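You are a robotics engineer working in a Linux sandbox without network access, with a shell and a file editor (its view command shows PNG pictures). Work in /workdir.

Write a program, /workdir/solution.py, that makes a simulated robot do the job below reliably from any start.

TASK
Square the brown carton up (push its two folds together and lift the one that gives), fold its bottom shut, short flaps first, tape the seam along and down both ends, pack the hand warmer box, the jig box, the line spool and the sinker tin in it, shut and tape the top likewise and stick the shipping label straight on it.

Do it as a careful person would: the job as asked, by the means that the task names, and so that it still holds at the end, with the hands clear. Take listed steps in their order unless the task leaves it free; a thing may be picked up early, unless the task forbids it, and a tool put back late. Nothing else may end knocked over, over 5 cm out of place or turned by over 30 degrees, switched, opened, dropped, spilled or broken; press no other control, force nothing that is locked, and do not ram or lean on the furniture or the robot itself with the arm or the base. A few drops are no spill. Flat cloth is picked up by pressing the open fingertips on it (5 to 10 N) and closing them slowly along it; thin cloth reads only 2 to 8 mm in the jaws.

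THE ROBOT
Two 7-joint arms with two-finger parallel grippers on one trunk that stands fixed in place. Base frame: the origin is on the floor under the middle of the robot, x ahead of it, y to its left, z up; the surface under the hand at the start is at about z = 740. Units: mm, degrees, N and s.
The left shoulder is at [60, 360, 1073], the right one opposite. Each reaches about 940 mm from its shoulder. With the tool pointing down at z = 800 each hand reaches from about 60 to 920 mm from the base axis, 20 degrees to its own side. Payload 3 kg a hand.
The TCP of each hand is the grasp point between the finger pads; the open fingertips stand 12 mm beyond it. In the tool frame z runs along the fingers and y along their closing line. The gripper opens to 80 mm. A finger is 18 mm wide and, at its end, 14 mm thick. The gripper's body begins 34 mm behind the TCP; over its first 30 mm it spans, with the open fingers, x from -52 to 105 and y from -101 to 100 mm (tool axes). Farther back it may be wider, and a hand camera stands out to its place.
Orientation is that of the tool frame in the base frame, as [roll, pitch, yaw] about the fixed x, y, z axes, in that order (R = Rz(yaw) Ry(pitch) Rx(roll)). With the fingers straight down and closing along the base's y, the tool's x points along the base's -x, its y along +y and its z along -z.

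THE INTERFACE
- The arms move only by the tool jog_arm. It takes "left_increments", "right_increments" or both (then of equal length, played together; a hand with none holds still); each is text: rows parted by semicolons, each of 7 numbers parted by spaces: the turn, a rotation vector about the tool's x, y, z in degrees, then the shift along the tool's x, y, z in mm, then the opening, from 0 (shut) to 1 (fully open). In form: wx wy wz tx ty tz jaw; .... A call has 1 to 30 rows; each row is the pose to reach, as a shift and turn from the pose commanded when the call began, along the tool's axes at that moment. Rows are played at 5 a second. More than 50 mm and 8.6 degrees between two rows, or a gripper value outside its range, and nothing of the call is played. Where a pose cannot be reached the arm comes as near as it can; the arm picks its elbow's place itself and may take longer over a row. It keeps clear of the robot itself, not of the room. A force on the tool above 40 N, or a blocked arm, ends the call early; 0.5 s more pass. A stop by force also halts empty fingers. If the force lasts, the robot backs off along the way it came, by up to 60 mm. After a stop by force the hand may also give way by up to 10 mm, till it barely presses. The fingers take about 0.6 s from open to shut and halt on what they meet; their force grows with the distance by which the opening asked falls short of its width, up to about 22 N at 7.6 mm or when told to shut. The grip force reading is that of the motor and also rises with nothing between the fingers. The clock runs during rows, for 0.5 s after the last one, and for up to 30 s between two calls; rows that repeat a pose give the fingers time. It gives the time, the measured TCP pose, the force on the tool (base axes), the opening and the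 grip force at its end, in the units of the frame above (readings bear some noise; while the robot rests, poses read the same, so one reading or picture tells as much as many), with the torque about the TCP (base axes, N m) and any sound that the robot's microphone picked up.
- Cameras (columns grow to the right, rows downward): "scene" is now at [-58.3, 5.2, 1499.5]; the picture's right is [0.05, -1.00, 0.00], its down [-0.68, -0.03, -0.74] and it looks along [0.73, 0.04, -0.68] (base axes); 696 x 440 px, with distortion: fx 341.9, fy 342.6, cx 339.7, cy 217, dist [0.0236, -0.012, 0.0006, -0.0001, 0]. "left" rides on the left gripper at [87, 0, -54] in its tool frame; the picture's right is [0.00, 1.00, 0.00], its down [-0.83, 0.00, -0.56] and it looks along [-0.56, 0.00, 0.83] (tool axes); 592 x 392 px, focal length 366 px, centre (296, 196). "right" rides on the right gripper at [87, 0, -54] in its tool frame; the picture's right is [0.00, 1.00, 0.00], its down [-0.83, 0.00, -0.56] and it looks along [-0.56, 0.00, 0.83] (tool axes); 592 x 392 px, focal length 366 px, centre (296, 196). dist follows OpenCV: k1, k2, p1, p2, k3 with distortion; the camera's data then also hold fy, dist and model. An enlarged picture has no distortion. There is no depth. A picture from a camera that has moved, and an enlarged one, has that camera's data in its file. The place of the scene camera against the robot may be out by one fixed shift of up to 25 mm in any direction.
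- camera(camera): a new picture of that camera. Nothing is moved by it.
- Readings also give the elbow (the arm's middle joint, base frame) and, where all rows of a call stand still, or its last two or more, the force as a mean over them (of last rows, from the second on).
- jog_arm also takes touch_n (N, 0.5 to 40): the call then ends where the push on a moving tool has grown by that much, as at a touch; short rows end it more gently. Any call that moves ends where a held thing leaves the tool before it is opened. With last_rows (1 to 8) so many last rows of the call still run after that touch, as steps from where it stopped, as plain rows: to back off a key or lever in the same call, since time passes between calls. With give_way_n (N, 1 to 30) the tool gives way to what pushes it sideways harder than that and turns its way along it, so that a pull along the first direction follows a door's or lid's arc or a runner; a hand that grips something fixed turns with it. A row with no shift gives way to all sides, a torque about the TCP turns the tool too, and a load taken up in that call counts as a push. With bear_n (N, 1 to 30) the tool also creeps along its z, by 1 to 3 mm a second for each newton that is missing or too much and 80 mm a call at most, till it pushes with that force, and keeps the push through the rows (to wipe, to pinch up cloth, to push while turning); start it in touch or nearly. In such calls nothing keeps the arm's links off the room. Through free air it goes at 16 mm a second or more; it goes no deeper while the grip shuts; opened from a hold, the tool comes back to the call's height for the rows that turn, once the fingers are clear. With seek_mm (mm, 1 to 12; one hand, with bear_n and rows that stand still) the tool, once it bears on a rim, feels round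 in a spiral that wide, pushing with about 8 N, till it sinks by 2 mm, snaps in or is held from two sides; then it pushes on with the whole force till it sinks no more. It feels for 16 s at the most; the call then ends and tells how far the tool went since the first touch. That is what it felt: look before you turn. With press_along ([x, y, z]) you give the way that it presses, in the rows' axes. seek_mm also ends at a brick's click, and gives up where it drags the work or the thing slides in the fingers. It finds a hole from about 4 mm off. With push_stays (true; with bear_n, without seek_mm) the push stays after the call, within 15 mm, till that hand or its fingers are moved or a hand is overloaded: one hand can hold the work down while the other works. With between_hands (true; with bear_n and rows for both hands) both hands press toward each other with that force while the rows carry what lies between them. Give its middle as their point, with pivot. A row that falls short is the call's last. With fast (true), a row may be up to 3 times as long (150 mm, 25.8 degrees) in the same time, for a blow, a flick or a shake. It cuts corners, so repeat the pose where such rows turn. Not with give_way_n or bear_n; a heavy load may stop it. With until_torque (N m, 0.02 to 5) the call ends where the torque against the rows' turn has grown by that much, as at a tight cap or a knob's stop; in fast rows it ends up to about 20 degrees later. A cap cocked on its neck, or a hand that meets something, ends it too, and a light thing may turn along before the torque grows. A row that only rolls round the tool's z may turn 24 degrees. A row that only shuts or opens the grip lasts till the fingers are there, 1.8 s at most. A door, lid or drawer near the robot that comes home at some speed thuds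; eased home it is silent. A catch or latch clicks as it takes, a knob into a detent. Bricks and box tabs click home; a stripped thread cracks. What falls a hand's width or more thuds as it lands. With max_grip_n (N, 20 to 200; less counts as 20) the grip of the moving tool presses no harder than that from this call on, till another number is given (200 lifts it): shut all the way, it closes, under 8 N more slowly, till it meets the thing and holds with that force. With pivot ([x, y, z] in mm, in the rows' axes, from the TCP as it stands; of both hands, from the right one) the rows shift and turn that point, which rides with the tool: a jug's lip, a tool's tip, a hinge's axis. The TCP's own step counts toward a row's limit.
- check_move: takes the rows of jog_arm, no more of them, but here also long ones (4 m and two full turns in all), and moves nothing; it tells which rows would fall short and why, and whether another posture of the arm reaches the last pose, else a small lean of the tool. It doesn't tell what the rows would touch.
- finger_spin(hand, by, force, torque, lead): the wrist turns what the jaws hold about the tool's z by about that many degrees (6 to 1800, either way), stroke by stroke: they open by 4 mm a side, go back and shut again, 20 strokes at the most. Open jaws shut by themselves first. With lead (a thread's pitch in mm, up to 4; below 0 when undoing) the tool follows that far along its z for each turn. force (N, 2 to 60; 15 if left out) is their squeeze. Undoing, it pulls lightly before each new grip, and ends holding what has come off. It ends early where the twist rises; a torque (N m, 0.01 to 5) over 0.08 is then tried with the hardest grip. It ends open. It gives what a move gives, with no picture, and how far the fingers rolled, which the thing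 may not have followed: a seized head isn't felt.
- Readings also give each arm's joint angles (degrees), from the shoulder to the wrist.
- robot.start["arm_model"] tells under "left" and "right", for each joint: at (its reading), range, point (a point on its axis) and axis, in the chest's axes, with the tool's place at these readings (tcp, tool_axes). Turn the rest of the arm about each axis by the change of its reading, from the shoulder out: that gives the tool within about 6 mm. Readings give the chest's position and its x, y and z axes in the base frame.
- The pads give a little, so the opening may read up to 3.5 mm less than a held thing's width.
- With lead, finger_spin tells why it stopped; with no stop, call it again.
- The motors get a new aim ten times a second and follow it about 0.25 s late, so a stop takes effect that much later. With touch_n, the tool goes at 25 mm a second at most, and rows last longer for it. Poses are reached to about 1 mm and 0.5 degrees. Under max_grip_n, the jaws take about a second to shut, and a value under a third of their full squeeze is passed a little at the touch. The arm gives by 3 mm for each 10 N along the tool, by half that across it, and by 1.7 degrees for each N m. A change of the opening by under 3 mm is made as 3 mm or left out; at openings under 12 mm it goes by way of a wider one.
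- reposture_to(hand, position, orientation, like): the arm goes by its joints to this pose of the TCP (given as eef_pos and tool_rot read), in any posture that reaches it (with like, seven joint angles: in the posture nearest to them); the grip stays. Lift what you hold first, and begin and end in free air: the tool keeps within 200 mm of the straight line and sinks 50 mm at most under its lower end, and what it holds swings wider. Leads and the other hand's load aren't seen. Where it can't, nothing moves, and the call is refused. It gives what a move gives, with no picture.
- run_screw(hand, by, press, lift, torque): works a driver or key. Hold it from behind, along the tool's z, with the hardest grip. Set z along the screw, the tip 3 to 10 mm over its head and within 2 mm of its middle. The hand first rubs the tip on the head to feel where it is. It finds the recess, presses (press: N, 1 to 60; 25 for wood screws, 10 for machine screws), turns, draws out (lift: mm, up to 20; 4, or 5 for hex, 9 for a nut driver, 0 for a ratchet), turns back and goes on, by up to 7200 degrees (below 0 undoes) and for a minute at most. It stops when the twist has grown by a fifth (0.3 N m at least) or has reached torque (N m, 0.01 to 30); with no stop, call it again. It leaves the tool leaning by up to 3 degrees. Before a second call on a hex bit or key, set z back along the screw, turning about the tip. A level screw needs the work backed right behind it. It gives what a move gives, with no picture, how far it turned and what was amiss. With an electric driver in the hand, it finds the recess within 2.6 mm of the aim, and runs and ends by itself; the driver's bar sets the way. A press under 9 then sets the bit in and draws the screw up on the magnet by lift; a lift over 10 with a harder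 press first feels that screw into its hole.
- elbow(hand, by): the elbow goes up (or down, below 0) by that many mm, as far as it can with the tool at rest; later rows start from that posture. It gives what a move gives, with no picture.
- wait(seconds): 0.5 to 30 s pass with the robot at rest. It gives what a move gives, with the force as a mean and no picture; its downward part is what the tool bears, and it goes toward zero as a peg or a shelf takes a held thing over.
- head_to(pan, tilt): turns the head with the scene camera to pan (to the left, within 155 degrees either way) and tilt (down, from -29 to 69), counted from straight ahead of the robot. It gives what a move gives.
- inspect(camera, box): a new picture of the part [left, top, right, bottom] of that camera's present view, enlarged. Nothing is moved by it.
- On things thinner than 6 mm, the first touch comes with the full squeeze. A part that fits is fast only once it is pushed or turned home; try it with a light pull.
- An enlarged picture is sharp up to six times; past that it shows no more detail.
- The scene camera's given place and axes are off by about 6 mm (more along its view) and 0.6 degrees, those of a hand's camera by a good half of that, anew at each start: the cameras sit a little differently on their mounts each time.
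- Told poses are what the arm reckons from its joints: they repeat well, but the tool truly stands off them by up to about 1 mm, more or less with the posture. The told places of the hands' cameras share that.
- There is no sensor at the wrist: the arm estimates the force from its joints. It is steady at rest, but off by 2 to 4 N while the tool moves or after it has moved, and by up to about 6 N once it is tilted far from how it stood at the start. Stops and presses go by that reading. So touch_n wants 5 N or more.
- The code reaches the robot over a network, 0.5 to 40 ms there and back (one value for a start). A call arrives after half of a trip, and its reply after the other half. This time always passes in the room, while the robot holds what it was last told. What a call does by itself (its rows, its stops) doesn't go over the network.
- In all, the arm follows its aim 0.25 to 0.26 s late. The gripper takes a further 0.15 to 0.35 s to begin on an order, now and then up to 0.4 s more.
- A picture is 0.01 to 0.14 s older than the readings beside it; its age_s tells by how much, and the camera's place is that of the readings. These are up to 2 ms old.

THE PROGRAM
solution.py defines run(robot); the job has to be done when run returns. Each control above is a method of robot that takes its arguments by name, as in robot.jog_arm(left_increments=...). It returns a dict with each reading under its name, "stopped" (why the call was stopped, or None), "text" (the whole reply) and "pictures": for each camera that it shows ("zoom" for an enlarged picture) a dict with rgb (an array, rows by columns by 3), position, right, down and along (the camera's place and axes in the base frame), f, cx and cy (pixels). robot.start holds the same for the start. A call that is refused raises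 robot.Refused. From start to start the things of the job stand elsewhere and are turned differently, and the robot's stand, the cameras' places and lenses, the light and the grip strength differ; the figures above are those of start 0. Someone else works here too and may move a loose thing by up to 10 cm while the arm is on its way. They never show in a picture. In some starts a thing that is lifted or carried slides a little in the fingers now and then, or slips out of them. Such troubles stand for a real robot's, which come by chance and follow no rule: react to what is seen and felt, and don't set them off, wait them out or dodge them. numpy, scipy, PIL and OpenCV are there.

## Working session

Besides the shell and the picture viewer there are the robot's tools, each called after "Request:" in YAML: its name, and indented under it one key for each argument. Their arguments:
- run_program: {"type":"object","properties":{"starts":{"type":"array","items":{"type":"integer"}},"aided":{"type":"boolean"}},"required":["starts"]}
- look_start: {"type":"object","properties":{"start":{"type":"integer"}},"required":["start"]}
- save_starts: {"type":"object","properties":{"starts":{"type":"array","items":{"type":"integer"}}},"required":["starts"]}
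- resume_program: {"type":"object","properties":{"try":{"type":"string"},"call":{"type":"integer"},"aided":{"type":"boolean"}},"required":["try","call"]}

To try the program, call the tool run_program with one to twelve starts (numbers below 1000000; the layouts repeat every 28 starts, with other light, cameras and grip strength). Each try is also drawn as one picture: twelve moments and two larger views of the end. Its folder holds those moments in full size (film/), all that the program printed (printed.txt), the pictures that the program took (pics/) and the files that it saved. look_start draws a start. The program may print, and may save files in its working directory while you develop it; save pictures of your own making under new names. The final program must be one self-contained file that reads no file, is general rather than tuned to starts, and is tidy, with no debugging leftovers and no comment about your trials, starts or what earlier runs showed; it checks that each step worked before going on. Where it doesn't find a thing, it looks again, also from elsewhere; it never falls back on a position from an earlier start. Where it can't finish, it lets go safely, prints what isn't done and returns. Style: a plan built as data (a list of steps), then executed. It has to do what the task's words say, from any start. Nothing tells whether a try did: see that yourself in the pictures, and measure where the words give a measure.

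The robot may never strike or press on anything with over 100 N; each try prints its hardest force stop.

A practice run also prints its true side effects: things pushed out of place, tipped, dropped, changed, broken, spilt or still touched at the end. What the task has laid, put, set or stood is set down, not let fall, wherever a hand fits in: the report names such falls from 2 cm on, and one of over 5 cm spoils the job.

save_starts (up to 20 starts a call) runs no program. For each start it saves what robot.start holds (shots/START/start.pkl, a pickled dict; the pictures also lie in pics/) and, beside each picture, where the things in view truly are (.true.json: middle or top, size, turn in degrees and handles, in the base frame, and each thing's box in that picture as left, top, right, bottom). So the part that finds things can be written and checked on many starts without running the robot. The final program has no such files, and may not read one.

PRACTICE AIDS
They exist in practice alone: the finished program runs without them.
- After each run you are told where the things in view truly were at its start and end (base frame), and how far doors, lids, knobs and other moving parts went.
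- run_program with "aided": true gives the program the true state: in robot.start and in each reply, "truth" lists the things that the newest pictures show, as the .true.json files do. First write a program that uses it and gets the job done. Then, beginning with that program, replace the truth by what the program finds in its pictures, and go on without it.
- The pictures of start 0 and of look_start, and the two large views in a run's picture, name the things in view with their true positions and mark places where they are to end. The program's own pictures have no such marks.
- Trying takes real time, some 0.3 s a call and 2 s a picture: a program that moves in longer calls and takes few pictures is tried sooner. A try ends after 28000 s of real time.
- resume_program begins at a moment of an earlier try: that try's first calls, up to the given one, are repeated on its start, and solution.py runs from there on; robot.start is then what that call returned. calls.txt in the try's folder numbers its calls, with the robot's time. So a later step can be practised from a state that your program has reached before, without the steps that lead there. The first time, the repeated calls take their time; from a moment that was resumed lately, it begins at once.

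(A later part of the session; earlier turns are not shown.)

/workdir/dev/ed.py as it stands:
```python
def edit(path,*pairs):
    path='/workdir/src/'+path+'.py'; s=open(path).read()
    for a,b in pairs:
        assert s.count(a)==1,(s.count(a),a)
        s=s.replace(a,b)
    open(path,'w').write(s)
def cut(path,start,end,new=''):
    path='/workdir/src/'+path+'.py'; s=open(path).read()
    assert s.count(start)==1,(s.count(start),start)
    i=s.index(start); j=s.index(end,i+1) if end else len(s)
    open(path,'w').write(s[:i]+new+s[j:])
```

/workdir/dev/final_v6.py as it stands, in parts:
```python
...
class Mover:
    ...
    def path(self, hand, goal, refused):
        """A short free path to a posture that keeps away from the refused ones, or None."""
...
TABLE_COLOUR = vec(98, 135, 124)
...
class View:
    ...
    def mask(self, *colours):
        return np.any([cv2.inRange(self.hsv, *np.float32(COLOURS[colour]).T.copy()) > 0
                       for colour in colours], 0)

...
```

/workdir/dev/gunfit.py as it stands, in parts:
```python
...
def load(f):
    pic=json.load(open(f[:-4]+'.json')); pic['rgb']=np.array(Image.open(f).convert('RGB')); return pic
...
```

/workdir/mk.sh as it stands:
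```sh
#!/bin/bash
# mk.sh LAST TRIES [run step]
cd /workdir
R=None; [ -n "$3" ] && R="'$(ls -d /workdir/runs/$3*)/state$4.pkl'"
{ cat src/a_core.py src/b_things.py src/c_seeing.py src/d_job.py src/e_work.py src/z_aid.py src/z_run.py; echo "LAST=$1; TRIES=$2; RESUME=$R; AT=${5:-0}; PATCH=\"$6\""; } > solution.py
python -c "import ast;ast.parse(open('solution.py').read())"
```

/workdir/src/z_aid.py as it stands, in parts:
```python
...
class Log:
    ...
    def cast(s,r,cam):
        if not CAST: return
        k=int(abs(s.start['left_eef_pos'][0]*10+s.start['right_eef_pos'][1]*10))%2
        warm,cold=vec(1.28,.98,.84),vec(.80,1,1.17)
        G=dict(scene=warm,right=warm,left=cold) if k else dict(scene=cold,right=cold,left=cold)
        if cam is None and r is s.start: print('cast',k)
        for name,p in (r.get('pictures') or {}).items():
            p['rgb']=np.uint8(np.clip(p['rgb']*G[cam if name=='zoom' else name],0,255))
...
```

Request:
run_program:
  starts: [155,154,156,157,159,161]

```text
start 155: the program ran to its end; ended at 1713 s after 1516 calls; force stops 0; side effects: none; picture: runs/118_start155/film.png
truly, at the start (base frame, mm): brown carton middle [700.0, -125.0, 742.0], turned -90.0 degrees; hand warmer box middle [614.0, 36.0, 757.0], turned -102.0 degrees; brown carton inside top [655.0, -125.0, 818.0], turned -90.0 degrees; jig box middle [608.0, 190.0, 753.0], turned -160.0 degrees; line spool middle [590.0, 301.0, 752.0], turned -114.0 degrees; sinker tin middle [768.0, 291.0, 754.0], turned 5.0 degrees; shipping label middle [840.0, 55.0, 815.0], turned -66.0 degrees; brown carton back bottom flap middle [611.0, -275.0, 751.0], turned to 0.0 degrees (shut 90.0, open 0.0); brown carton right bottom flap middle [615.0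, -300.0, 744.0], turned to -0.0 degrees (shut 90.0, open 0.0); brown carton back wall middle [700.0, -275.0, 751.0], turned to 178.0 degrees (shut 90.0, open 0.0); brown carton front bottom flap middle [611.0, -125.0, 742.0], turned to 0.0 degrees (shut 90.0, open 0.0); brown carton left bottom flap middle [615.0, -100.0, 748.0], turned to 0.0 degrees (shut 90.0, open 0.0); brown carton back top flap middle [789.0, -275.0, 751.0], turned to 0.0 degrees (shut 90.0, open 0.0); brown carton left wall middle [700.0, -100.0, 748.0], turned to 2.0 degrees (shut 90.0, open 0.0); brown carton front top flap middle [789.0, -125.0, 742.0], turned to 0.0 degrees (shut 90.0, open 0.0); brown carton left top flap middle [785.0, -100.0, 748.0], turned to 0.0 degrees (shut 90.0, open 0.0)
truly, at the end (base frame, mm): brown carton middle [700.0, -125.0, 742.0], turned -90.0 degrees; hand warmer box middle [614.0, 36.0, 757.0], turned -102.0 degrees; brown carton inside top [655.0, -125.0, 818.0], turned -90.0 degrees; jig box middle [608.0, 190.0, 753.0], turned -160.0 degrees; line spool middle [590.0, 301.0, 752.0], turned -114.0 degrees; sinker tin middle [768.0, 291.0, 754.0], turned 5.0 degrees; shipping label middle [840.0, 55.0, 815.0], turned -66.0 degrees; label feeder middle [864.0, 66.0, 777.0], turned -66.0 degrees; brown carton left bottom flap middle [615.0, -100.0, 748.0], turned to 0.0 degrees (shut 90.0, open 0.0); brown carton left wall middle [700.0, -100.0, 748.0], turned to 2.0 degrees (shut 90.0, open 0.0)
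truly, parts that move: brown carton back bottom flap turns from 90 (shut) to 0 (open) degrees: 0 at the start, 0 to 0 on the way, 0 at the end; brown carton right bottom flap turns from 90 (shut) to 0 (open) degrees: -0 at the start, -0 to -0 on the way, -0 at the end; brown carton back wall turns from 90 (shut) to 0 (open) degrees: 178 at the start, 178 to 178 on the way, 178 at the end; brown carton front bottom flap turns from 90 (shut) to 0 (open) degrees: 0 at the start, 0 to 0 on the way, 0 at the end; brown carton left bottom flap turns from 90 (shut) to 0 (open) degrees: 0 at the start, 0 to 0 on the way, 0 at the end; brown carton back top flap turns from 90 (shut) to 0 (open) degrees: 0 at the start, 0 to 0 on the way, 0 at the end; brown carton left wall turns from 90 (shut) to 0 (open) degrees: 2 at the start, 2 to 2 on the way, 2 at the end; brown carton front top flap turns from 90 (shut) to 0 (open) degrees: 0 at the start, 0 to 0 on the way, 0 at the end
/0.30 rests 0 5406/0.56/0.19 4262/0.65/0.20 1410/0.54/0.31 find the things: the jig box is nowhere to be seen
   at #646
rests 0 28574/0.42/0.07 rests 0 4911/0.55/0.20 3802/0.64/0.20 1236/0.56/0.31 rests 0 5349/0.57/0.18 2430/0.55/0.26 96/0.47/0.42 rests 1 4327/0.51/0.18 4618/0.56/0.14 502/0.42/0.31 rests 0 5759/0.56/0.18 3574/0.62/0.22 936/0.53/0.34 rests 0 5736/0.55/0.18 5248/0.66/0.16 1332/0.51/0.30 rests 0 5565/0.55/0.18 3904/0.62/0.19 1224/0.55/0.31 rests 0 5023/0.56/0.20 3606/0.63/0.22 805/0.52/0.35 rests 0 5873/0.54/0.17 4401/0.64/0.18 1557/0.55/0.29 find the things: the jig box is nowhere to be seen
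   at #823
rests 0 35512/0.47/0.04 rests 0 3776/0.50/0.21 3172/0.57/0.22 246/0.47/0.37 rests 0 4597/0.54/0.21 3937/0.64/0.19 1498/0.56/0.30 rests 0 6251/0.56/0.16 5033/0.65/0.18 1046/0.50/0.32 rests 0 5247/0.55/0.19 3737/0.63/0.22 922/0.51/0.33 rests 0 6551/0.55/0.15 4465/0.62/0.16 1341/0.55/0.30 rests 0 5127/0.57/0.20 4068/0.66/0.21 896/0.51/0.34 rests 0 6530/0.56/0.15 4185/0.61/0.19 1245/0.54/0.31 find the things: the jig box is nowhere to be seen
   at #1017
rests 0 29445/0.39/0.05 rests 0 4961/0.55/0.20 3544/0.63/0.19 1116/0.55/0.31 rests 0 6226/0.53/0.16 4625/0.61/0.17 662/0.48/0.29 rests 0 4442/0.50/0.18 3034/0.55/0.22 -62/0.40/0.39 rests 0 5590/0.55/0.19 4759/0.66/0.17 1810/0.56/0.28 rests 0 5225/0.56/0.18 3548/0.58/0.21 1678/0.57/0.28 rests 0 5366/0.56/0.19 4230/0.65/0.18 2874/0.61/0.21 rests 0 7113/0.56/0.14 5233/0.65/0.17 1466/0.51/0.29 find the things: the jig box is nowhere to be seen
   at #1159
rests 0 36738/0.55/0.08 rests 0 5701/0.54/0.17 4342/0.62/0.18 1004/0.50/0.29 rests 0 5415/0.54/0.19 3227/0.49/0.21 -412/0.38/0.40 rests 0 5173/0.47/0.15 3872/0.53/0.18 323/0.44/0.34 rests 0 5202/0.60/0.20 5084/0.69/0.18 4966/0.67/0.17 rests 0 3329/0.38/0.16 2461/0.40/0.16 -632/0.29/0.31 rests 0 5264/0.56/0.19 4384/0.66/0.21 646/0.49/0.35 rests 0 4284/0.45/0.16 3248/0.49/0.19 -370/0.33/0.38 rests 0 5579/0.43/0.13 4632/0.50/0.13 526/0.43/0.30 find the things: the jig box is nowhere to be seen
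   at #1370
rests 0 33589/0.46/0.06 rests 0 4688/0.55/0.20 3533/0.62/0.21 570/0.50/0.32 rests 0 5648/0.53/0.18 4830/0.64/0.16 1180/0.50/0.27 rests 0 5406/0.54/0.20 4539/0.67/0.18 1583/0.53/0.26 rests 0 3198/0.40/0.17 2087/0.41/0.18 103/0.39/0.34 rests 0 4518/0.48/0.17 3148/0.51/0.19 337/0.43/0.33 rests 0 4416/0.46/0.16 3221/0.51/0.20 -137/0.41/0.39 rests 0 3534/0.37/0.15 2483/0.40/0.16 -293/0.37/0.36 find the things: the jig box is nowhere to be seen
   at #1516

start 154: the program ran to its end; ended at 994 s after 714 calls; force stops 0; side effects: none; picture: runs/118_start154/film.png
truly, at the start (base frame, mm): brown carton middle [698.0, -166.0, 742.0], turned -85.0 degrees; hand warmer box middle [609.0, 2.0, 757.0], turned 73.0 degrees; brown carton inside top [654.0, -171.0, 818.0], turned -85.0 degrees; jig box middle [492.0, 48.0, 753.0], turned -170.0 degrees; line spool middle [489.0, 226.0, 752.0], turned -120.0 degrees; sinker tin middle [618.0, 207.0, 754.0], turned 88.0 degrees; shipping label middle [720.0, 108.0, 815.0], turned -112.0 degrees; brown carton back bottom flap middle [624.0, -324.0, 751.0], turned to 0.0 degrees (shut 90.0, open 0.0); label feeder middle [744.0, 98.0, 777.0], turned -112.0 degrees; blue tape gun middle [636.0, -487.0, 769.0], turned -8.0 degrees; brown carton back wall middle [712.0, -316.0, 751.0], turned to 178.0 degrees (shut 90.0, open 0.0); brown carton front bottom flap middle [610.0, -175.0, 742.0], turned to 0.0 degrees (shut 90.0, open 0.0); brown carton left bottom flap middle [611.0, -149.0, 748.0], turned to 0.0 degrees (shut 90.0, open 0.0); brown carton left wall middle [696.0, -141.0, 748.0], turned to 2.0 degrees (shut 90.0, open 0.0); brown carton back top flap middle [801.0, -307.0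, 751.0], turned to 0.0 degrees (shut 90.0, open 0.0); brown carton front top flap middle [787.0, -158.0, 742.0], turned to 0.0 degrees (shut 90.0, open 0.0)
truly, at the end (base frame, mm): brown carton middle [658.0, -23.0, 792.0], turned -62.0 degrees; hand warmer box middle [670.0, 295.0, 757.0], turned 0.0 degrees; jig box middle [489.0, 325.0, 753.0], turned -180.0 degrees; line spool middle [489.0, 226.0, 752.0], turned -120.0 degrees; sinker tin middle [580.0, 235.0, 754.0], turned 86.0 degrees; shipping label middle [720.0, 108.0, 815.0], turned -112.0 degrees
truly, parts that move: brown carton back bottom flap turns from 90 (shut) to 0 (open) degrees: 0 at the start, -2.9 to 90.3 on the way, 90.2 at the end; brown carton back wall turns from 90 (shut) to 0 (open) degrees: 178 at the start, 45 to 178 on the way, 90.9 at the end; brown carton front bottom flap turns from 90 (shut) to 0 (open) degrees: 0 at the start, 0 to 90.3 on the way, 90.2 at the end; brown carton left bottom flap turns from 90 (shut) to 0 (open) degrees: 0 at the start, 0 to 146.4 on the way, 89.9 at the end; brown carton left wall turns from 90 (shut) to 0 (open) degrees: 2 at the start, 2 to 135.1 on the way, 89.1 at the end; brown carton back top flap turns from 90 (shut) to 0 (open) degrees: 0 at the start, 0 to 1.9 on the way, 1.3 at the end; brown carton front top flap turns from 90 (shut) to 0 (open) degrees: 0 at the start, -2.9 to 1.6 on the way, -1.2 at the end; brown carton left top flap turns from 90 (shut) to 0 (open) degrees: 0 at the start, 0 to 0 on the way, -0 at the end
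cast 1
0@0; 1@31 [590. -60.] 118; 2@31; 3@159; 4@180; 5@200; drift 0 1.5 -0.4 -0.4 0.0 -0.7 -0.2 -0.5 -7.3 -0.1 ccccoff -0/48 -3/49 6@213 snap; 7@286; 8@312; bend the short top flaps apart: the carton doesn't stay where it is
   at #370
bend the short top flaps apart: the carton doesn't stay where it is
   at #415
bend the short top flaps apart: the carton doesn't stay where it is
   at #462
bend the short top flaps apart: the carton doesn't stay where it is
   at #511
bend the short top flaps apart: the carton doesn't stay where it is
   at #563
bend the short top flaps apart: the carton doesn't stay where it is
   at #613
bend the short top flaps apart: the carton doesn't stay where it is
   at #658
bend the short top flaps apart: the carton doesn't stay where it is
   at #714

start 156: the program ran to its end; ended at 1289 s after 864 calls; force stops 0; side effects: none; picture: runs/118_start156/film.png
truly, at the start (base frame, mm): brown carton middle [661.0, -128.0, 742.0], turned -94.0 degrees; hand warmer box middle [726.0, 51.0, 757.0], turned 23.0 degrees; brown carton inside top [617.0, -125.0, 818.0], turned -94.0 degrees; jig box middle [682.0, 162.0, 753.0], turned -63.0 degrees; line spool middle [579.0, 145.0, 752.0], turned -45.0 degrees; sinker tin middle [678.0, 290.0, 754.0], turned 6.0 degrees; shipping label middle [851.0, 142.0, 815.0], turned -108.0 degrees; brown carton back bottom flap middle [563.0, -271.0, 751.0], turned to 0.0 degrees (shut 90.0, open 0.0); brown carton right bottom flap middle [565.0, -297.0, 744.0], turned to -0.0 degrees (shut 90.0, open 0.0); brown carton back wall middle [651.0, -277.0, 751.0], turned to 178.0 degrees (shut 90.0, open 0.0); brown carton front bottom flap middle [573.0, -122.0, 742.0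], turned to 0.0 degrees (shut 90.0, open 0.0); brown carton left bottom flap middle [578.0, -97.0, 748.0], turned to 0.0 degrees (shut 90.0, open 0.0); brown carton back top flap middle [740.0, -283.0, 751.0], turned to 0.0 degrees (shut 90.0, open 0.0); brown carton left wall middle [663.0, -103.0, 748.0], turned to 2.0 degrees (shut 90.0, open 0.0); brown carton front top flap middle [750.0, -134.0, 742.0], turned to 0.0 degrees (shut 90.0, open 0.0); brown carton left top flap middle [748.0, -108.0, 748.0], turned to 0.0 degrees (shut 90.0, open 0.0)
truly, at the end (base frame, mm): brown carton middle [701.0, -26.0, 792.0], turned -65.0 degrees; hand warmer box middle [626.0, 4.0, 764.0], turned 43.0 degrees; brown carton inside top [631.0, -58.0, 748.0], turned -65.0 degrees; jig box middle [564.0, 295.0, 753.0], turned -1.0 degrees; line spool middle [565.0, 205.0, 752.0], turned -45.0 degrees; sinker tin middle [678.0, 290.0, 754.0], turned 6.0 degrees; shipping label middle [851.0, 142.0, 815.0], turned -108.0 degrees; brown carton left top flap middle [576.0, 59.0, 865.0], turned to -46.9 degrees (shut 90.0, open 0.0); brown carton back top flap middle [535.0, -104.0, 867.0], turned to -50.6 degrees (shut 90.0, open 0.0); brown carton left wall middle [588.0, 34.0, 792.0], turned to 89.8 degrees (shut 90.0, open 0.0); brown carton front top flap middle [727.0, -14.0, 868.0], turned to -49.7 degrees (shut 90.0, open 0.0); brown carton back wall middle [562.0, -91.0, 792.0], turned to 90.2 degrees (shut 90.0, open 0.0); brown carton right top flap middle [686.0, -176.0, 865.0], turned to -46.7 degrees (shut 90.0, open 0.0); brown carton left bottom flap middle [604.0, -1.0, 745.0], turned to 89.8 degrees (shut 90.0, open 0.0); brown carton back bottom flap middle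 [596.0, -75.0, 742.0], turned to 90.0 degrees (shut 90.0, open 0.0); brown carton right wall middle [674.0, -151.0, 792.0], turned to 89.8 degrees (shut 90.0, open 0.0)
truly, parts that move: brown carton back bottom flap turns from 90 (shut) to 0 (open) degrees: 0 at the start, -2.9 to 90.3 on the way, 90 at the end; brown carton right bottom flap turns from 90 (shut) to 0 (open) degrees: -0 at the start, -0 to 140.5 on the way, 89.8 at the end; brown carton back wall turns from 90 (shut) to 0 (open) degrees: 178 at the start, 45 to 178 on the way, 90.2 at the end; brown carton front bottom flap turns from 90 (shut) to 0 (open) degrees: 0 at the start, -0.2 to 90.3 on the way, 90.1 at the end; brown carton left bottom flap turns from 90 (shut) to 0 (open) degrees: 0 at the start, 0 to 141.3 on the way, 89.8 at the end; brown carton back top flap turns from 90 (shut) to 0 (open) degrees: 0 at the start, -86.4 to 1.6 on the way, -50.6 at the end; brown carton left wall turns from 90 (shut) to 0 (open) degrees: 2 at the start, 2 to 135.1 on the way, 89.8 at the end; brown carton front top flap turns from 90 (shut) to 0 (open) degrees: 0 at the start, -85 to 1 on the way, -49.7 at the end
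cast 1
0@0; 1@31 [630. -60.] 120; 2@31; 3@112; 4@133; 5@153; tape the bottom: stopped (right hand): the held thing left the tool; the commanded pose is now the measured one
   at #187
rests 3 5467/0.28/0.12 8486/0.35/0.10 7391/0.35/0.12 26694/0.67/0.00 tape the bottom: stopped in row 4 (right hand): the held thing left the tool; the commanded pose is now the measured one
   at #217
rests 3 10356/0.26/0.09 10260/0.37/0.09 5646/0.34/0.13 27869/0.64/0.00 tape the bottom: stopped (right hand): the held thing left the tool; the commanded pose is now the measured one
   at #296
rests 0 43352/0.87/0.01 24300/0.72/0.10 36516/0.87/0.03 32419/0.74/0.09 tape the bottom: stopped (right hand): the held thing left the tool; the commanded pose is now the measured one
   at #330
rests 0 57256/0.94/0.00 38875/0.74/0.05 50678/0.91/0.02 40679/0.81/0.08 drift 0 -0.4 -0.6 -0.1 0.2 -0.9 -0.7 0.1 -7.7 -0.4 cccoff 0/48 -3/47 6@166 snap; 7@464; 8@492; 9@513; 10@531; pack the hand warmer box: stopped (left hand): the held thing left the tool; the commanded pose is now the measured one
   at #560
rests 0 13748/0.49/0.00 8705/0.47/0.05 3154/0.40/0.16 pack the hand warmer box: the hand warmer box isn't in the carton
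   at #608
pack the hand warmer box: the hand warmer box is nowhere to be seen
   at #656
pack the hand warmer box: the hand warmer box is nowhere to be seen
   at #698
rests 0 20951/0.66/0.00 19953/0.66/0.00 19418/0.67/0.00 draw [957. 544. 757.] 0 [957. 544. 774.] [   0. -120.    0.] 1 -140 -106
pack the hand warmer box: the hand warmer box lies where the hand can't get at it
   at #725
pack the hand warmer box: the hand warmer box is nowhere to be seen
   at #771
pack the hand warmer box: the hand warmer box is nowhere to be seen
   at #815
pack the hand warmer box: the hand warmer box is nowhere to be seen
   at #864

start 157: the program ran to its end; ended at 1433 s after 1060 calls; force stops 0; side effects: hand warmer box was let fall 2 cm into its place; picture: runs/118_start157/film.png
truly, at the start (base frame, mm): brown carton middle [650.0, -275.0, 742.0], turned -90.0 degrees; hand warmer box middle [680.0, 5.0, 757.0], turned -10.0 degrees; brown carton inside top [605.0, -275.0, 818.0], turned -90.0 degrees; jig box middle [527.0, -56.0, 753.0], turned -78.0 degrees; line spool middle [608.0, -93.0, 752.0], turned 11.0 degrees; sinker tin middle [553.0, 138.0, 754.0], turned -57.0 degrees; shipping label middle [824.0, -81.0, 815.0], turned -104.0 degrees; brown carton left bottom flap middle [565.0, -250.0, 748.0], turned to 0.0 degrees (shut 90.0, open 0.0); brown carton front bottom flap middle [561.0, -275.0, 742.0], turned to 0.0 degrees (shut 90.0, open 0.0); brown carton back bottom flap middle [561.0, -425.0, 751.0], turned to 0.0 degrees (shut 90.0, open 0.0); label feeder middle [849.0, -87.0, 777.0], turned -104.0 degrees; brown carton left wall middle [650.0, -250.0, 748.0], turned to 2.0 degrees (shut 90.0, open 0.0); brown carton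 back wall middle [650.0, -425.0, 751.0], turned to 178.0 degrees (shut 90.0, open 0.0); brown carton left top flap middle [735.0, -250.0, 748.0], turned to 0.0 degrees (shut 90.0, open 0.0); brown carton front top flap middle [739.0, -275.0, 742.0], turned to 0.0 degrees (shut 90.0, open 0.0); brown carton back top flap middle [739.0, -425.0, 751.0], turned to 0.0 degrees (shut 90.0, open 0.0)
truly, at the end (base frame, mm): brown carton middle [658.0, -24.0, 792.0], turned -67.0 degrees; hand warmer box middle [586.0, 1.0, 764.0], turned -139.0 degrees; brown carton inside top [588.0, -53.0, 748.0], turned -67.0 degrees; jig box middle [625.0, 250.0, 753.0], turned -90.0 degrees; line spool middle [775.0, 100.0, 752.0], turned 8.0 degrees; sinker tin middle [535.0, 205.0, 754.0], turned -62.0 degrees; shipping label middle [824.0, -81.0, 815.0], turned -104.0 degrees; brown carton left top flap middle [537.0, 64.0, 865.0], turned to -46.5 degrees (shut 90.0, open 0.0); brown carton back top flap middle [490.0, -97.0, 867.0], turned to -51.0 degrees (shut 90.0, open 0.0); brown carton front top flap middle [685.0, -13.0, 867.0], turned to -50.2 degrees (shut 90.0, open 0.0); brown carton left wall middle [549.0, 39.0, 792.0], turned to 88.8 degrees (shut 90.0, open 0.0); brown carton back wall middle [518.0, -86.0, 792.0], turned to 91.2 degrees (shut 90.0, open 0.0); brown carton right top flap middle [639.0, -174.0, 866.0], turned to -46.2 degrees (shut 90.0, open 0.0); brown carton left bottom flap middle [564.0, 4.0, 746.0], turned to 89.8 degrees (shut 90.0, open 0.0); brown carton right wall middle [627.0, -149.0, 792.0], turned to 88.8 degrees (shut 90.0, open 0.0); brown carton back bottom flap middle [553.0, -71.0, 742.0], turned to 90.0 degrees (shut 90.0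, open 0.0)
truly, parts that move: brown carton left bottom flap turns from 90 (shut) to 0 (open) degrees: 0 at the start, 0 to 142 on the way, 89.8 at the end; brown carton front bottom flap turns from 90 (shut) to 0 (open) degrees: 0 at the start, 0 to 90.3 on the way, 90.1 at the end; brown carton back bottom flap turns from 90 (shut) to 0 (open) degrees: 0 at the start, -2.9 to 90.3 on the way, 90 at the end; brown carton left wall turns from 90 (shut) to 0 (open) degrees: 2 at the start, 2 to 135.1 on the way, 88.8 at the end; brown carton back wall turns from 90 (shut) to 0 (open) degrees: 178 at the start, 45 to 178 on the way, 91.2 at the end; brown carton left top flap turns from 90 (shut) to 0 (open) degrees: 0 at the start, -80.2 to 0 on the way, -46.5 at the end; brown carton front top flap turns from 90 (shut) to 0 (open) degrees: 0 at the start, -85.8 to 1.4 on the way, -50.2 at the end; brown carton back top flap turns from 90 (shut) to 0 (open) degrees: 0 at the start, -87 to 1.8 on the way, -51 at the end
cast 0
rests 0 13210/0.56/0.00 9172/0.57/0.06 3195/0.42/0.14 0@0; 1@44 [590. -60.] 118; 2@44; 3@156; 4@177; 5@197; tape the bottom: stopped (right hand): the held thing left the tool; the commanded pose is now the measured one
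   at #229
rests 0 57376/0.94/0.00 24226/0.75/0.13 43173/0.92/0.02 40244/0.83/0.08 tape the bottom: stopped in row 4 (right hand): the held thing left the tool; the commanded pose is now the measured one
   at #294
rests 0 61623/0.93/0.00 22618/0.70/0.18 48672/0.88/0.03 43731/0.78/0.08 drift 2 0.2 1.4 0.1 -0.0 -1.2 -0.5 0.1 -6.3 -0.2 cccoff 2/48 0/48 6@210 snap; 7@387; 8@414; bend the short top flaps apart: the carton doesn't stay where it is
   at #474
bend the short top flaps apart: the carton doesn't stay where it is
   at #517
bend the short top flaps apart: the carton doesn't stay where it is
   at #562
bend the short top flaps apart: the carton doesn't stay where it is
   at #611
bend the short top flaps apart: the carton doesn't stay where it is
   at #660
9@436; 10@703; pack the hand warmer box: the hand warmer box isn't in the carton
   at #744
pack the hand warmer box: the hand warmer box is nowhere to be seen
   at #786
pack the hand warmer box: the hand warmer box is nowhere to be seen
   at #830
pack the hand warmer box: the hand warmer box is nowhere to be seen
   at #876
pack the hand warmer box: the hand warmer box is nowhere to be seen
   at #924
pack the hand warmer box: the hand warmer box is nowhere to be seen
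   at #969
pack the hand warmer box: the hand warmer box is nowhere to be seen
   at #1014
pack the hand warmer box: the hand warmer box is nowhere to be seen
   at #1060

start 159: the program ran to its end; ended at 796 s after 514 calls; force stops 0; side effects: none; picture: runs/118_start159/film.png
truly, at the start (base frame, mm): brown carton middle [650.0, -125.0, 742.0], turned -90.0 degrees; hand warmer box middle [650.0, 74.0, 757.0], turned -63.0 degrees; brown carton inside top [605.0, -125.0, 818.0], turned -90.0 degrees; jig box middle [537.0, 93.0, 753.0], turned 72.0 degrees; line spool middle [499.0, 245.0, 752.0], turned -159.0 degrees; sinker tin middle [600.0, 209.0, 754.0], turned -42.0 degrees; shipping label middle [798.0, 132.0, 815.0], turned -121.0 degrees; label feeder middle [820.0, 118.0, 777.0], turned -121.0 degrees; brown carton back bottom flap middle [561.0, -275.0, 751.0], turned to 0.0 degrees (shut 90.0, open 0.0); brown carton right bottom flap middle [565.0, -300.0, 744.0], turned to -0.0 degrees (shut 90.0, open 0.0); brown carton front bottom flap middle [561.0, -125.0, 742.0], turned to 0.0 degrees (shut 90.0, open 0.0); brown carton left bottom flap middle [565.0, -100.0, 748.0], turned to 0.0 degrees (shut 90.0, open 0.0); brown carton back wall middle [650.0, -275.0, 751.0], turned to 178.0 degrees (shut 90.0, open 0.0); brown carton left wall middle [650.0, -100.0, 748.0], turned to 2.0 degrees (shut 90.0, open 0.0); brown carton back top flap middle [739.0, -275.0, 751.0], turned to 0.0 degrees (shut 90.0, open 0.0); brown carton left top flap middle [735.0, -100.0, 748.0], turned to 0.0 degrees (shut 90.0, open 0.0)
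truly, at the end (base frame, mm): brown carton middle [663.0, -27.0, 792.0], turned -68.0 degrees; hand warmer box middle [585.0, 4.0, 764.0], turned -138.0 degrees; brown carton inside top [592.0, -56.0, 748.0], turned -68.0 degrees; jig box middle [533.0, 338.0, 753.0], turned 0.0 degrees; line spool middle [499.0, 245.0, 752.0], turned -159.0 degrees; sinker tin middle [617.0, 240.0, 754.0], turned 8.0 degrees; shipping label middle [798.0, 132.0, 815.0], turned -121.0 degrees; blue tape gun middle [729.0, -498.0, 769.0], turned 2.0 degrees; brown carton right top flap middle [642.0, -177.0, 865.0], turned to -46.8 degrees (shut 90.0, open 0.0); brown carton right wall middle [631.0, -152.0, 792.0], turned to 89.0 degrees (shut 90.0, open 0.0); brown carton back top flap middle [494.0, -99.0, 867.0], turned to -51.3 degrees (shut 90.0, open 0.0); brown carton right bottom flap middle [616.0, -116.0, 746.0], turned to 89.8 degrees (shut 90.0, open 0.0); brown carton back wall middle [521.0, -87.0, 792.0], turned to 91.0 degrees (shut 90.0, open 0.0); brown carton front top flap middle [690.0, -16.0, 868.0], turned to -49.5 degrees (shut 90.0, open 0.0)
truly, parts that move: brown carton back bottom flap turns from 90 (shut) to 0 (open) degrees: 0 at the start, -2.9 to 90.3 on the way, 90 at the end; brown carton right bottom flap turns from 90 (shut) to 0 (open) degrees: -0 at the start, -0 to 146.2 on the way, 89.8 at the end; brown carton front bottom flap turns from 90 (shut) to 0 (open) degrees: 0 at the start, 0 to 90.3 on the way, 90.1 at the end; brown carton left bottom flap turns from 90 (shut) to 0 (open) degrees: 0 at the start, 0 to 142.9 on the way, 89.8 at the end; brown carton back wall turns from 90 (shut) to 0 (open) degrees: 178 at the start, 45 to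 178 on the way, 91 at the end; brown carton left wall turns from 90 (shut) to 0 (open) degrees: 2 at the start, 2 to 135.1 on the way, 89 at the end; brown carton back top flap turns from 90 (shut) to 0 (open) degrees: 0 at the start, -87.4 to 1.5 on the way, -51.3 at the end; brown carton left top flap turns from 90 (shut) to 0 (open) degrees: 0 at the start, -80.4 to 0 on the way, -46.6 at the end
cast 0
0@0; 1@31 [590. -60.] 118; square the carton up: stopped in row 4 (left hand): the held thing left the tool; the commanded pose is now the measured one
   at #42
rests 0 9227/0.72/0.00 7140/0.66/0.00 square the carton up: stopped (left hand): the held thing left the tool; the commanded pose is now the measured one
   at #72
rests 0 9462/0.75/0.00 7161/0.72/0.01 rests 0 16512/0.68/0.00 12755/0.74/0.05 5004/0.56/0.14 2@31 thud; 3@168; 4@189; fold the long bottom flaps: the carton doesn't stay where it is
   at #239
5@209; drift 1 1.6 -0.3 -0.3 -0.0 -0.4 -0.2 0.0 -7.3 0.1 ccccoff 0/47 2/47 6@276 snap; 7@353; 8@412; 9@433; 10@450; pack the hand warmer box: the hand warmer box isn't in the carton
   at #489
rests 1 6915/0.23/0.00 7217/0.26/0.00 5554/0.21/0.00 topple [-inf -inf -inf -inf]
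tion.py", line 2733, in carry_out
    action(self, *arguments)
    ~~~~~~^^^^^^^^^^^^^^^^^^
  File "solution.py", line 2589, in pack
    self.take(name)
    ~~~~~~~~~^^^^^^
  File "solution.py", line 2250, in take
    self.topple(name)
    ~~~~~~~~~~~^^^^^^
  File "solution.py", line 2099, in topple
    self.draw_out(name)
    ~~~~~~~~~~~~~^^^^^^
  File "solution.py", line 2130, in draw_out
    if DEV: print('draw',spot.p.round(),round(spot.yaw),top.round(),shift.round(),len(ends),round(max(worths)),round(self.margin(script)))
                                                                                            ~~~~~^^^^^^^^^^^^^
OverflowError: cannot convert float infinity to integer

start 161: the program ran to its end; ended at 1673 s after 1199 calls; force stops 0; side effects: none; picture: runs/118_start161/film.png
truly, at the start (base frame, mm): brown carton middle [700.0, -125.0, 742.0], turned -90.0 degrees; hand warmer box middle [655.0, 124.0, 757.0], turned 45.0 degrees; brown carton inside top [655.0, -125.0, 818.0], turned -90.0 degrees; jig box middle [666.0, 28.0, 753.0], turned 3.0 degrees; line spool middle [575.0, 276.0, 752.0], turned 67.0 degrees; sinker tin middle [688.0, 278.0, 754.0], turned -10.0 degrees; shipping label middle [795.0, 92.0, 815.0], turned -100.0 degrees; brown carton back bottom flap middle [611.0, -275.0, 751.0], turned to 0.0 degrees (shut 90.0, open 0.0); brown carton back wall middle [700.0, -275.0, 751.0], turned to 178.0 degrees (shut 90.0, open 0.0); brown carton front bottom flap middle [611.0, -125.0, 742.0], turned to 0.0 degrees (shut 90.0, open 0.0); brown carton back top flap middle [789.0, -275.0, 751.0], turned to 0.0 degrees (shut 90.0, open 0.0); brown carton left bottom flap middle [615.0, -100.0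, 748.0], turned to 0.0 degrees (shut 90.0, open 0.0); brown carton left wall middle [700.0, -100.0, 748.0], turned to 2.0 degrees (shut 90.0, open 0.0); blue tape gun middle [728.0, -493.0, 769.0], turned 20.0 degrees; brown carton front top flap middle [789.0, -125.0, 742.0], turned to 0.0 degrees (shut 90.0, open 0.0); brown carton left top flap middle [785.0, -100.0, 748.0], turned to 0.0 degrees (shut 90.0, open 0.0)
truly, at the end (base frame, mm): brown carton middle [694.0, -26.0, 792.0], turned -65.0 degrees; hand warmer box middle [616.0, 1.0, 764.0], turned 45.0 degrees; brown carton inside top [625.0, -59.0, 748.0], turned -65.0 degrees; jig box middle [608.0, 371.0, 753.0], turned 0.0 degrees; line spool middle [575.0, 276.0, 752.0], turned 67.0 degrees; sinker tin middle [688.0, 278.0, 754.0], turned -10.0 degrees; shipping label middle [795.0, 92.0, 815.0], turned -100.0 degrees; brown carton left top flap middle [570.0, 56.0, 865.0], turned to -46.6 degrees (shut 90.0, open 0.0); brown carton back top flap middle [530.0, -108.0, 867.0], turned to -50.9 degrees (shut 90.0, open 0.0); brown carton front top flap middle [721.0, -14.0, 867.0], turned to -50.3 degrees (shut 90.0, open 0.0); brown carton left wall middle [582.0, 31.0, 792.0], turned to 88.5 degrees (shut 90.0, open 0.0); brown carton back wall middle [557.0, -95.0, 792.0], turned to 91.5 degrees (shut 90.0, open 0.0); brown carton right top flap middle [682.0, -178.0, 865.0], turned to -46.8 degrees (shut 90.0, open 0.0); brown carton left bottom flap middle [599.0, -3.0, 746.0], turned to 89.8 degrees (shut 90.0, open 0.0); brown carton back bottom flap middle [592.0, -79.0, 742.0], turned to 90.0 degrees (shut 90.0, open 0.0); brown carton right wall middle [669.0, -153.0, 792.0], turned to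 88.5 degrees (shut 90.0, open 0.0)
truly, parts that move: brown carton back bottom flap turns from 90 (shut) to 0 (open) degrees: 0 at the start, -2.9 to 90.3 on the way, 90 at the end; brown carton back wall turns from 90 (shut) to 0 (open) degrees: 178 at the start, 45 to 178 on the way, 91.5 at the end; brown carton front bottom flap turns from 90 (shut) to 0 (open) degrees: 0 at the start, 0 to 90.3 on the way, 90.1 at the end; brown carton back top flap turns from 90 (shut) to 0 (open) degrees: 0 at the start, -86.9 to 2.1 on the way, -50.9 at the end; brown carton left bottom flap turns from 90 (shut) to 0 (open) degrees: 0 at the start, 0 to 143 on the way, 89.8 at the end; brown carton left wall turns from 90 (shut) to 0 (open) degrees: 2 at the start, 2 to 135.1 on the way, 88.5 at the end; brown carton front top flap turns from 90 (shut) to 0 (open) degrees: 0 at the start, -86 to 1.5 on the way, -50.3 at the end; brown carton left top flap turns from 90 (shut) to 0 (open) degrees: 0 at the start, -80.5 to 0 on the way, -46.6 at the end
/0.56/0.04 6963/0.61/0.11 4083/0.40/0.12 rests 0 10277/0.51/0.05 6211/0.54/0.11 4933/0.42/0.10 rests 0 10462/0.51/0.05 6319/0.54/0.11 5044/0.42/0.10 rests 0 9915/0.49/0.05 5980/0.52/0.11 4682/0.40/0.10 rests 0 9895/0.49/0.05 5902/0.52/0.11 4702/0.40/0.10 rests 0 10128/0.50/0.05 6114/0.54/0.11 4856/0.41/0.10 rests 0 10155/0.50/0.05 6097/0.53/0.11 4838/0.41/0.10 rests 0 10234/0.50/0.05 6143/0.54/0.11 4912/0.42/0.10 square the carton up: the jig box can't be taken
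   at #203
rests 0 10057/0.49/0.05 6049/0.53/0.11 4764/0.40/0.10 rests 0 10308/0.51/0.05 6237/0.54/0.11 4959/0.42/0.10 rests 0 10761/0.52/0.05 6613/0.57/0.11 5291/0.44/0.10 rests 0 10323/0.50/0.05 6313/0.54/0.11 4970/0.42/0.10 rests 0 10395/0.50/0.05 6285/0.54/0.11 4998/0.42/0.10 rests 0 10126/0.50/0.05 6084/0.54/0.11 4813/0.41/0.10 rests 0 10328/0.50/0.05 6277/0.54/0.11 4978/0.41/0.10 rests 0 10008/0.50/0.05 5954/0.53/0.11 4743/0.41/0.10 rests 0 10355/0.50/0.05 6269/0.54/0.11 4956/0.41/0.10 rests 0 10598/0.51/0.05 6368/0.55/0.11 5052/0.43/0.10 square the carton up: the jig box can't be taken
   at #368
rests 0 9855/0.49/0.05 5755/0.52/0.12 4896/0.41/0.10 rests 0 10668/0.53/0.05 6535/0.57/0.11 5372/0.46/0.10 rests 0 10041/0.49/0.05 6017/0.53/0.11 4704/0.40/0.10 rests 0 14650/0.60/0.00 8121/0.65/0.09 6187/0.56/0.09 rests 0 10851/0.52/0.04 6727/0.56/0.10 5250/0.44/0.10 rests 0 10179/0.50/0.05 6166/0.53/0.11 4744/0.41/0.10 rests 0 9994/0.49/0.05 6103/0.52/0.11 4729/0.40/0.10 rests 0 9922/0.49/0.05 5856/0.52/0.11 4877/0.41/0.10 rests 0 10091/0.49/0.05 6202/0.53/0.11 4740/0.40/0.10 rests 0 10198/0.50/0.05 6314/0.54/0.11 4747/0.41/0.10 square the carton up: the jig box can't be taken
   at #523
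rests 0 12601/0.57/0.03 7441/0.62/0.10 5161/0.51/0.12 2@43; 3@621; 4@645; 5@665; drift 1 1.9 -2.0 -1.5 -0.2 -0.5 -0.1 0.2 -8.2 -0.1 ccccoff 1/47 1/47 6@678 snap; 7@758; 8@785; 9@806; 10@839; pack the hand warmer box: the hand warmer box isn't in the carton
   at #880
pack the hand warmer box: the hand warmer box is nowhere to be seen
   at #923
pack the hand warmer box: the hand warmer box is nowhere to be seen
   at #969
pack the hand warmer box: the hand warmer box is nowhere to be seen
   at #1014
pack the hand warmer box: the hand warmer box is nowhere to be seen
   at #1062
pack the hand warmer box: the hand warmer box is nowhere to be seen
   at #1106
pack the hand warmer box: the hand warmer box is nowhere to be seen
   at #1153
pack the hand warmer box: the hand warmer box is nowhere to be seen
   at #1199
```

```bash
cd /workdir && python - <<'E'
import sys; sys.path.insert(0,'dev')
from ed import edit
edit('c_seeing',
('''def table_like(rgb):
    """The pixels that are as green as the table, under a warm or a cold colour cast alike."""
    red, green, blue = cv2.split(np.log(rgb + 0.01))
    greenness, warmth = green - (red + blue) / 2, red - blue
    return (greenness > 0.085) & (greenness < 0.32) & (warmth > -0.8) & (warmth < 0.35) & (rgb[..., 1] > 0.25)
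''','''def table_tint(rgb, known):
    """The tint that gives the table its colour; while none is known, any warm or cold cast is allowed for."""
    tint, spread, share = (1.0, 0.55, 0.04) if known is None else (known / known[1], 0.2, 0.2)
    red, green, blue = cv2.split(np.log((rgb * tint + 0.01) / TABLE_COLOUR))
    teal = (np.abs(green - (red + blue) / 2) < 0.11) & (np.abs(red - blue) < spread) & (rgb[..., 1] > 0.25)
    return TABLE_COLOUR / 255 / np.median(rgb[teal], 0) if teal.mean() > share else known
'''),
("""        teal = table_like(rgb)
        if tint is None or teal.mean() > 0.2:
            tint = TABLE_COLOUR / 255 / np.median(rgb[teal], 0) if teal.any() else np.ones(3)
        self.tint = tint
        self.hsv = cv2.cvtColor(rgb * np.float32(tint), cv2.COLOR_RGB2HSV)
""","""        self.tint = table_tint(rgb, tint)
        tinted = rgb if self.tint is None else rgb * np.float32(self.tint)
        unclipped = np.where(rgb > 0.96, tinted.max(-1, keepdims=True), tinted)
        self.hsv = cv2.cvtColor(unclipped, cv2.COLOR_RGB2HSV)
"""))
E
cat > dev/cast3.py <<'E'
import glob,json,sys,numpy as np
from PIL import Image
N={};exec(''.join(open('/workdir/src/%s.py'%f).read() for f in('a_core','b_things','c_seeing')),N)
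O={};exec(open('/workdir/dev/final_v6.py').read(),O)
def pic(f,g=1): return dict(rgb=np.uint8(np.clip(np.array(Image.open(f).convert('RGB'))*g,0,255)),f=1,cx=0,cy=0,position=(0,0,0),right=(1,0,0),down=(0,1,0),along=(0,0,1))
cols=list(N['COLOURS']); G=dict(same=np.ones(3),warm=np.array((1.28,.98,.84)),cold=np.array((.8,1,1.17)))
res={k:[] for k in G}; worst={k:[] for k in G}
for s in sys.argv[1:]:
    d=glob.glob('/workdir/runs/'+s)[0]
    for cam in ('left','right'):
        fs=sorted(glob.glob(d+'/pics/*_%s.png'%cam),key=lambda f:int(f.split('/')[-1].split('_')[0]))
        to=None; tn={k:None for k in G}
        for f in fs[:1]+fs[1::2]:
            o=O['View'](cam,pic(f),to); to=o.tint; mo=[o.mask(c) for c in cols]
            for k,g in G.items():
                v=N['View'](cam,pic(f,g),tn[k]); tn[k]=v.tint
                r=[((m!=v.mask(c)).sum(),m.sum()) for c,m in zip(cols,mo)]; res[k].append(r)
                worst[k].append((round(float(np.abs(np.log(v.tint*g/o.tint)).max()),3) if v.tint is not None else 9,f[14:]))
for k in G:
    r=np.array(res[k]).sum(0); print(k,*['%s %.3f'%(c,a/b) for c,(a,b) in zip(cols,r)]); print('  ',sorted(worst[k])[-3:])
E
python dev/cast3.py 116_start154 116_start156 116_start161 116_start157 107_start140 108_start141 '*start112'
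```

```text
same table 0.000 card 0.001 amber 0.003 orange 0.006 red 0.001 yellow 0.001 green 0.005 blue 0.000 white 0.010 shaded white 0.005 dark 0.005
   [(0.029, '108_start141/pics/454_left.png'), (0.031, '107_start140/pics/391_left.png'), (0.031, '108_start141/pics/474_left.png')]
warm table 0.002 card 0.026 amber 0.139 orange 0.082 red 0.030 yellow 0.028 green 0.033 blue 0.002 white 0.054 shaded white 0.035 dark 0.029
   [(0.116, '116_start156/pics/425_left.png'), (0.186, '107_start140/pics/509_left.png'), (0.258, '107_start140/pics/445_left.png')]
cold table 0.055 card 0.100 amber 0.157 orange 0.131 red 0.008 yellow 0.009 green 0.038 blue 0.111 white 0.057 shaded white 0.103 dark 0.129
   [(0.319, '116_start161/pics/000_right.png'), (0.33, '116_start161/pics/059_right.png'), (0.463, '116_start161/pics/037_right.png')]
```

```bash
cd /workdir && python - <<'E'
import sys; sys.path.insert(0,'dev')
from ed import edit
edit('c_seeing',
('''    """The tint that gives the table its colour; while none is known, any warm or cold cast is allowed for."""
    tint, spread, share = (1.0, 0.55, 0.04) if known is None else (known / known[1], 0.2, 0.2)
    red, green, blue = cv2.split(np.log((rgb * tint + 0.01) / TABLE_COLOUR))
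    teal = (np.abs(green - (red + blue) / 2) < 0.11) & (np.abs(red - blue) < spread) & (rgb[..., 1] > 0.25)
    return TABLE_COLOUR / 255 / np.median(rgb[teal], 0) if teal.mean() > share else known
''','''    """The tint that gives the table its colour; while none is known, the table is the coldest greenish thing."""
    tint, share = (1.0, 0.04) if known is None else (known / known[1], 0.2)
    red, green, blue = cv2.split(np.log((rgb * tint + 0.01) / TABLE_COLOUR))
    warmth = red - blue
    greenish = (np.abs(green - (red + blue) / 2) < 0.11) & (np.abs(warmth) < 0.7) & (rgb[..., 1] > 0.25)
    if known is None and greenish.any():
        warmth -= np.percentile(warmth[greenish], 15)
    teal = greenish & (np.abs(warmth) < 0.2)
    return TABLE_COLOUR / 255 / np.median(rgb[teal], 0) if teal.mean() > share else known
'''))
E
python dev/cast3.py 116_start154 116_start156 116_start161 116_start157 107_start140 108_start141 '*start112'
cat > dev/cast4.py <<'E'
import glob,numpy as np,cv2
from PIL import Image
N={};exec(''.join(open('/workdir/src/%s.py'%f).read() for f in('a_core','b_things','c_seeing')),N)
C=np.load('/tmp/cast.npy'); G=dict(same=np.ones(3),warm=np.array((1.28,.98,.84)),cold=np.array((.8,1,1.17)))
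E={k:[] for k in G}
for row in C:
    s=int(row[0]); d=[d for d in sorted(glob.glob('/workdir/runs/*_start%d'%s)) if len(glob.glob(d+'/pics/*.png'))>60 and glob.glob(d+'/pics/000_left.png') and open(d+'/calls.txt').readline().split()[0]=='1'][0]
    for j,cam in enumerate(('scene','left','right')):
        im=np.array(Image.open(d+'/pics/000_%s.png'%cam).convert('RGB'))
        for k,g in G.items():
            if s==155 and cam=='left' and k!='same': continue
            t=N['table_tint'](cv2.GaussianBlur(np.float32(np.clip(im*g,0,255))/255,(0,0),.8),None)
            if t is None: E[k].append((9,s,cam)); continue
            c=np.log(N['TABLE_COLOUR']/255/(t*g)+.01); E[k].append((round(float(max(abs(c[0]-c[2]-row[2+3*j]),abs(c[1]-(c[0]+c[2])/2-row[1+3*j]))),3),s,cam))
for k in G: print(k,sorted(E[k])[-7:])
E
python dev/cast4.py
```

```text
same table 0.000 card 0.001 amber 0.002 orange 0.005 red 0.001 yellow 0.001 green 0.004 blue 0.000 white 0.010 shaded white 0.005 dark 0.004
   [(0.029, '108_start141/pics/454_left.png'), (0.031, '107_start140/pics/391_left.png'), (0.031, '108_start141/pics/474_left.png')]
warm table 0.002 card 0.026 amber 0.138 orange 0.081 red 0.030 yellow 0.028 green 0.033 blue 0.002 white 0.053 shaded white 0.035 dark 0.028
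   [(0.116, '116_start156/pics/425_left.png'), (0.186, '107_start140/pics/509_left.png'), (0.258, '107_start140/pics/445_left.png')]
cold table 0.001 card 0.009 amber 0.036 orange 0.032 red 0.008 yellow 0.007 green 0.022 blue 0.002 white 0.019 shaded white 0.012 dark 0.022
   [(0.031, '108_start141/pics/454_left.png'), (0.035, '108_start141/pics/474_left.png'), (0.038, '107_start140/pics/391_left.png')]
same [(0.008, 54, 'left'), (0.008, 76, 'right'), (0.008, 136, 'right'), (0.009, 58, 'left'), (0.009, 140, 'left'), (0.009, 159, 'left'), (0.01, 76, 'left')]
warm [(0.009, 58, 'left'), (0.009, 140, 'left'), (0.009, 159, 'left'), (0.01, 76, 'left'), (0.011, 31, 'left'), (0.012, 90, 'right'), (9, 82, 'scene')]
cold [(0.008, 54, 'left'), (0.008, 76, 'right'), (0.008, 136, 'right'), (0.009, 58, 'left'), (0.009, 140, 'left'), (0.009, 159, 'left'), (0.01, 76, 'left')]
```

```bash
cd /workdir && sed -i "s/,len(ends),round(max(worths)),round(self.margin(script)))/,len(ends),np.round(max(worths)),np.round(self.margin(script)))/" src/e_work.py && ./mk.sh 19 4; echo "CAST=True" >> solution.py
```

```text
(no output)
```

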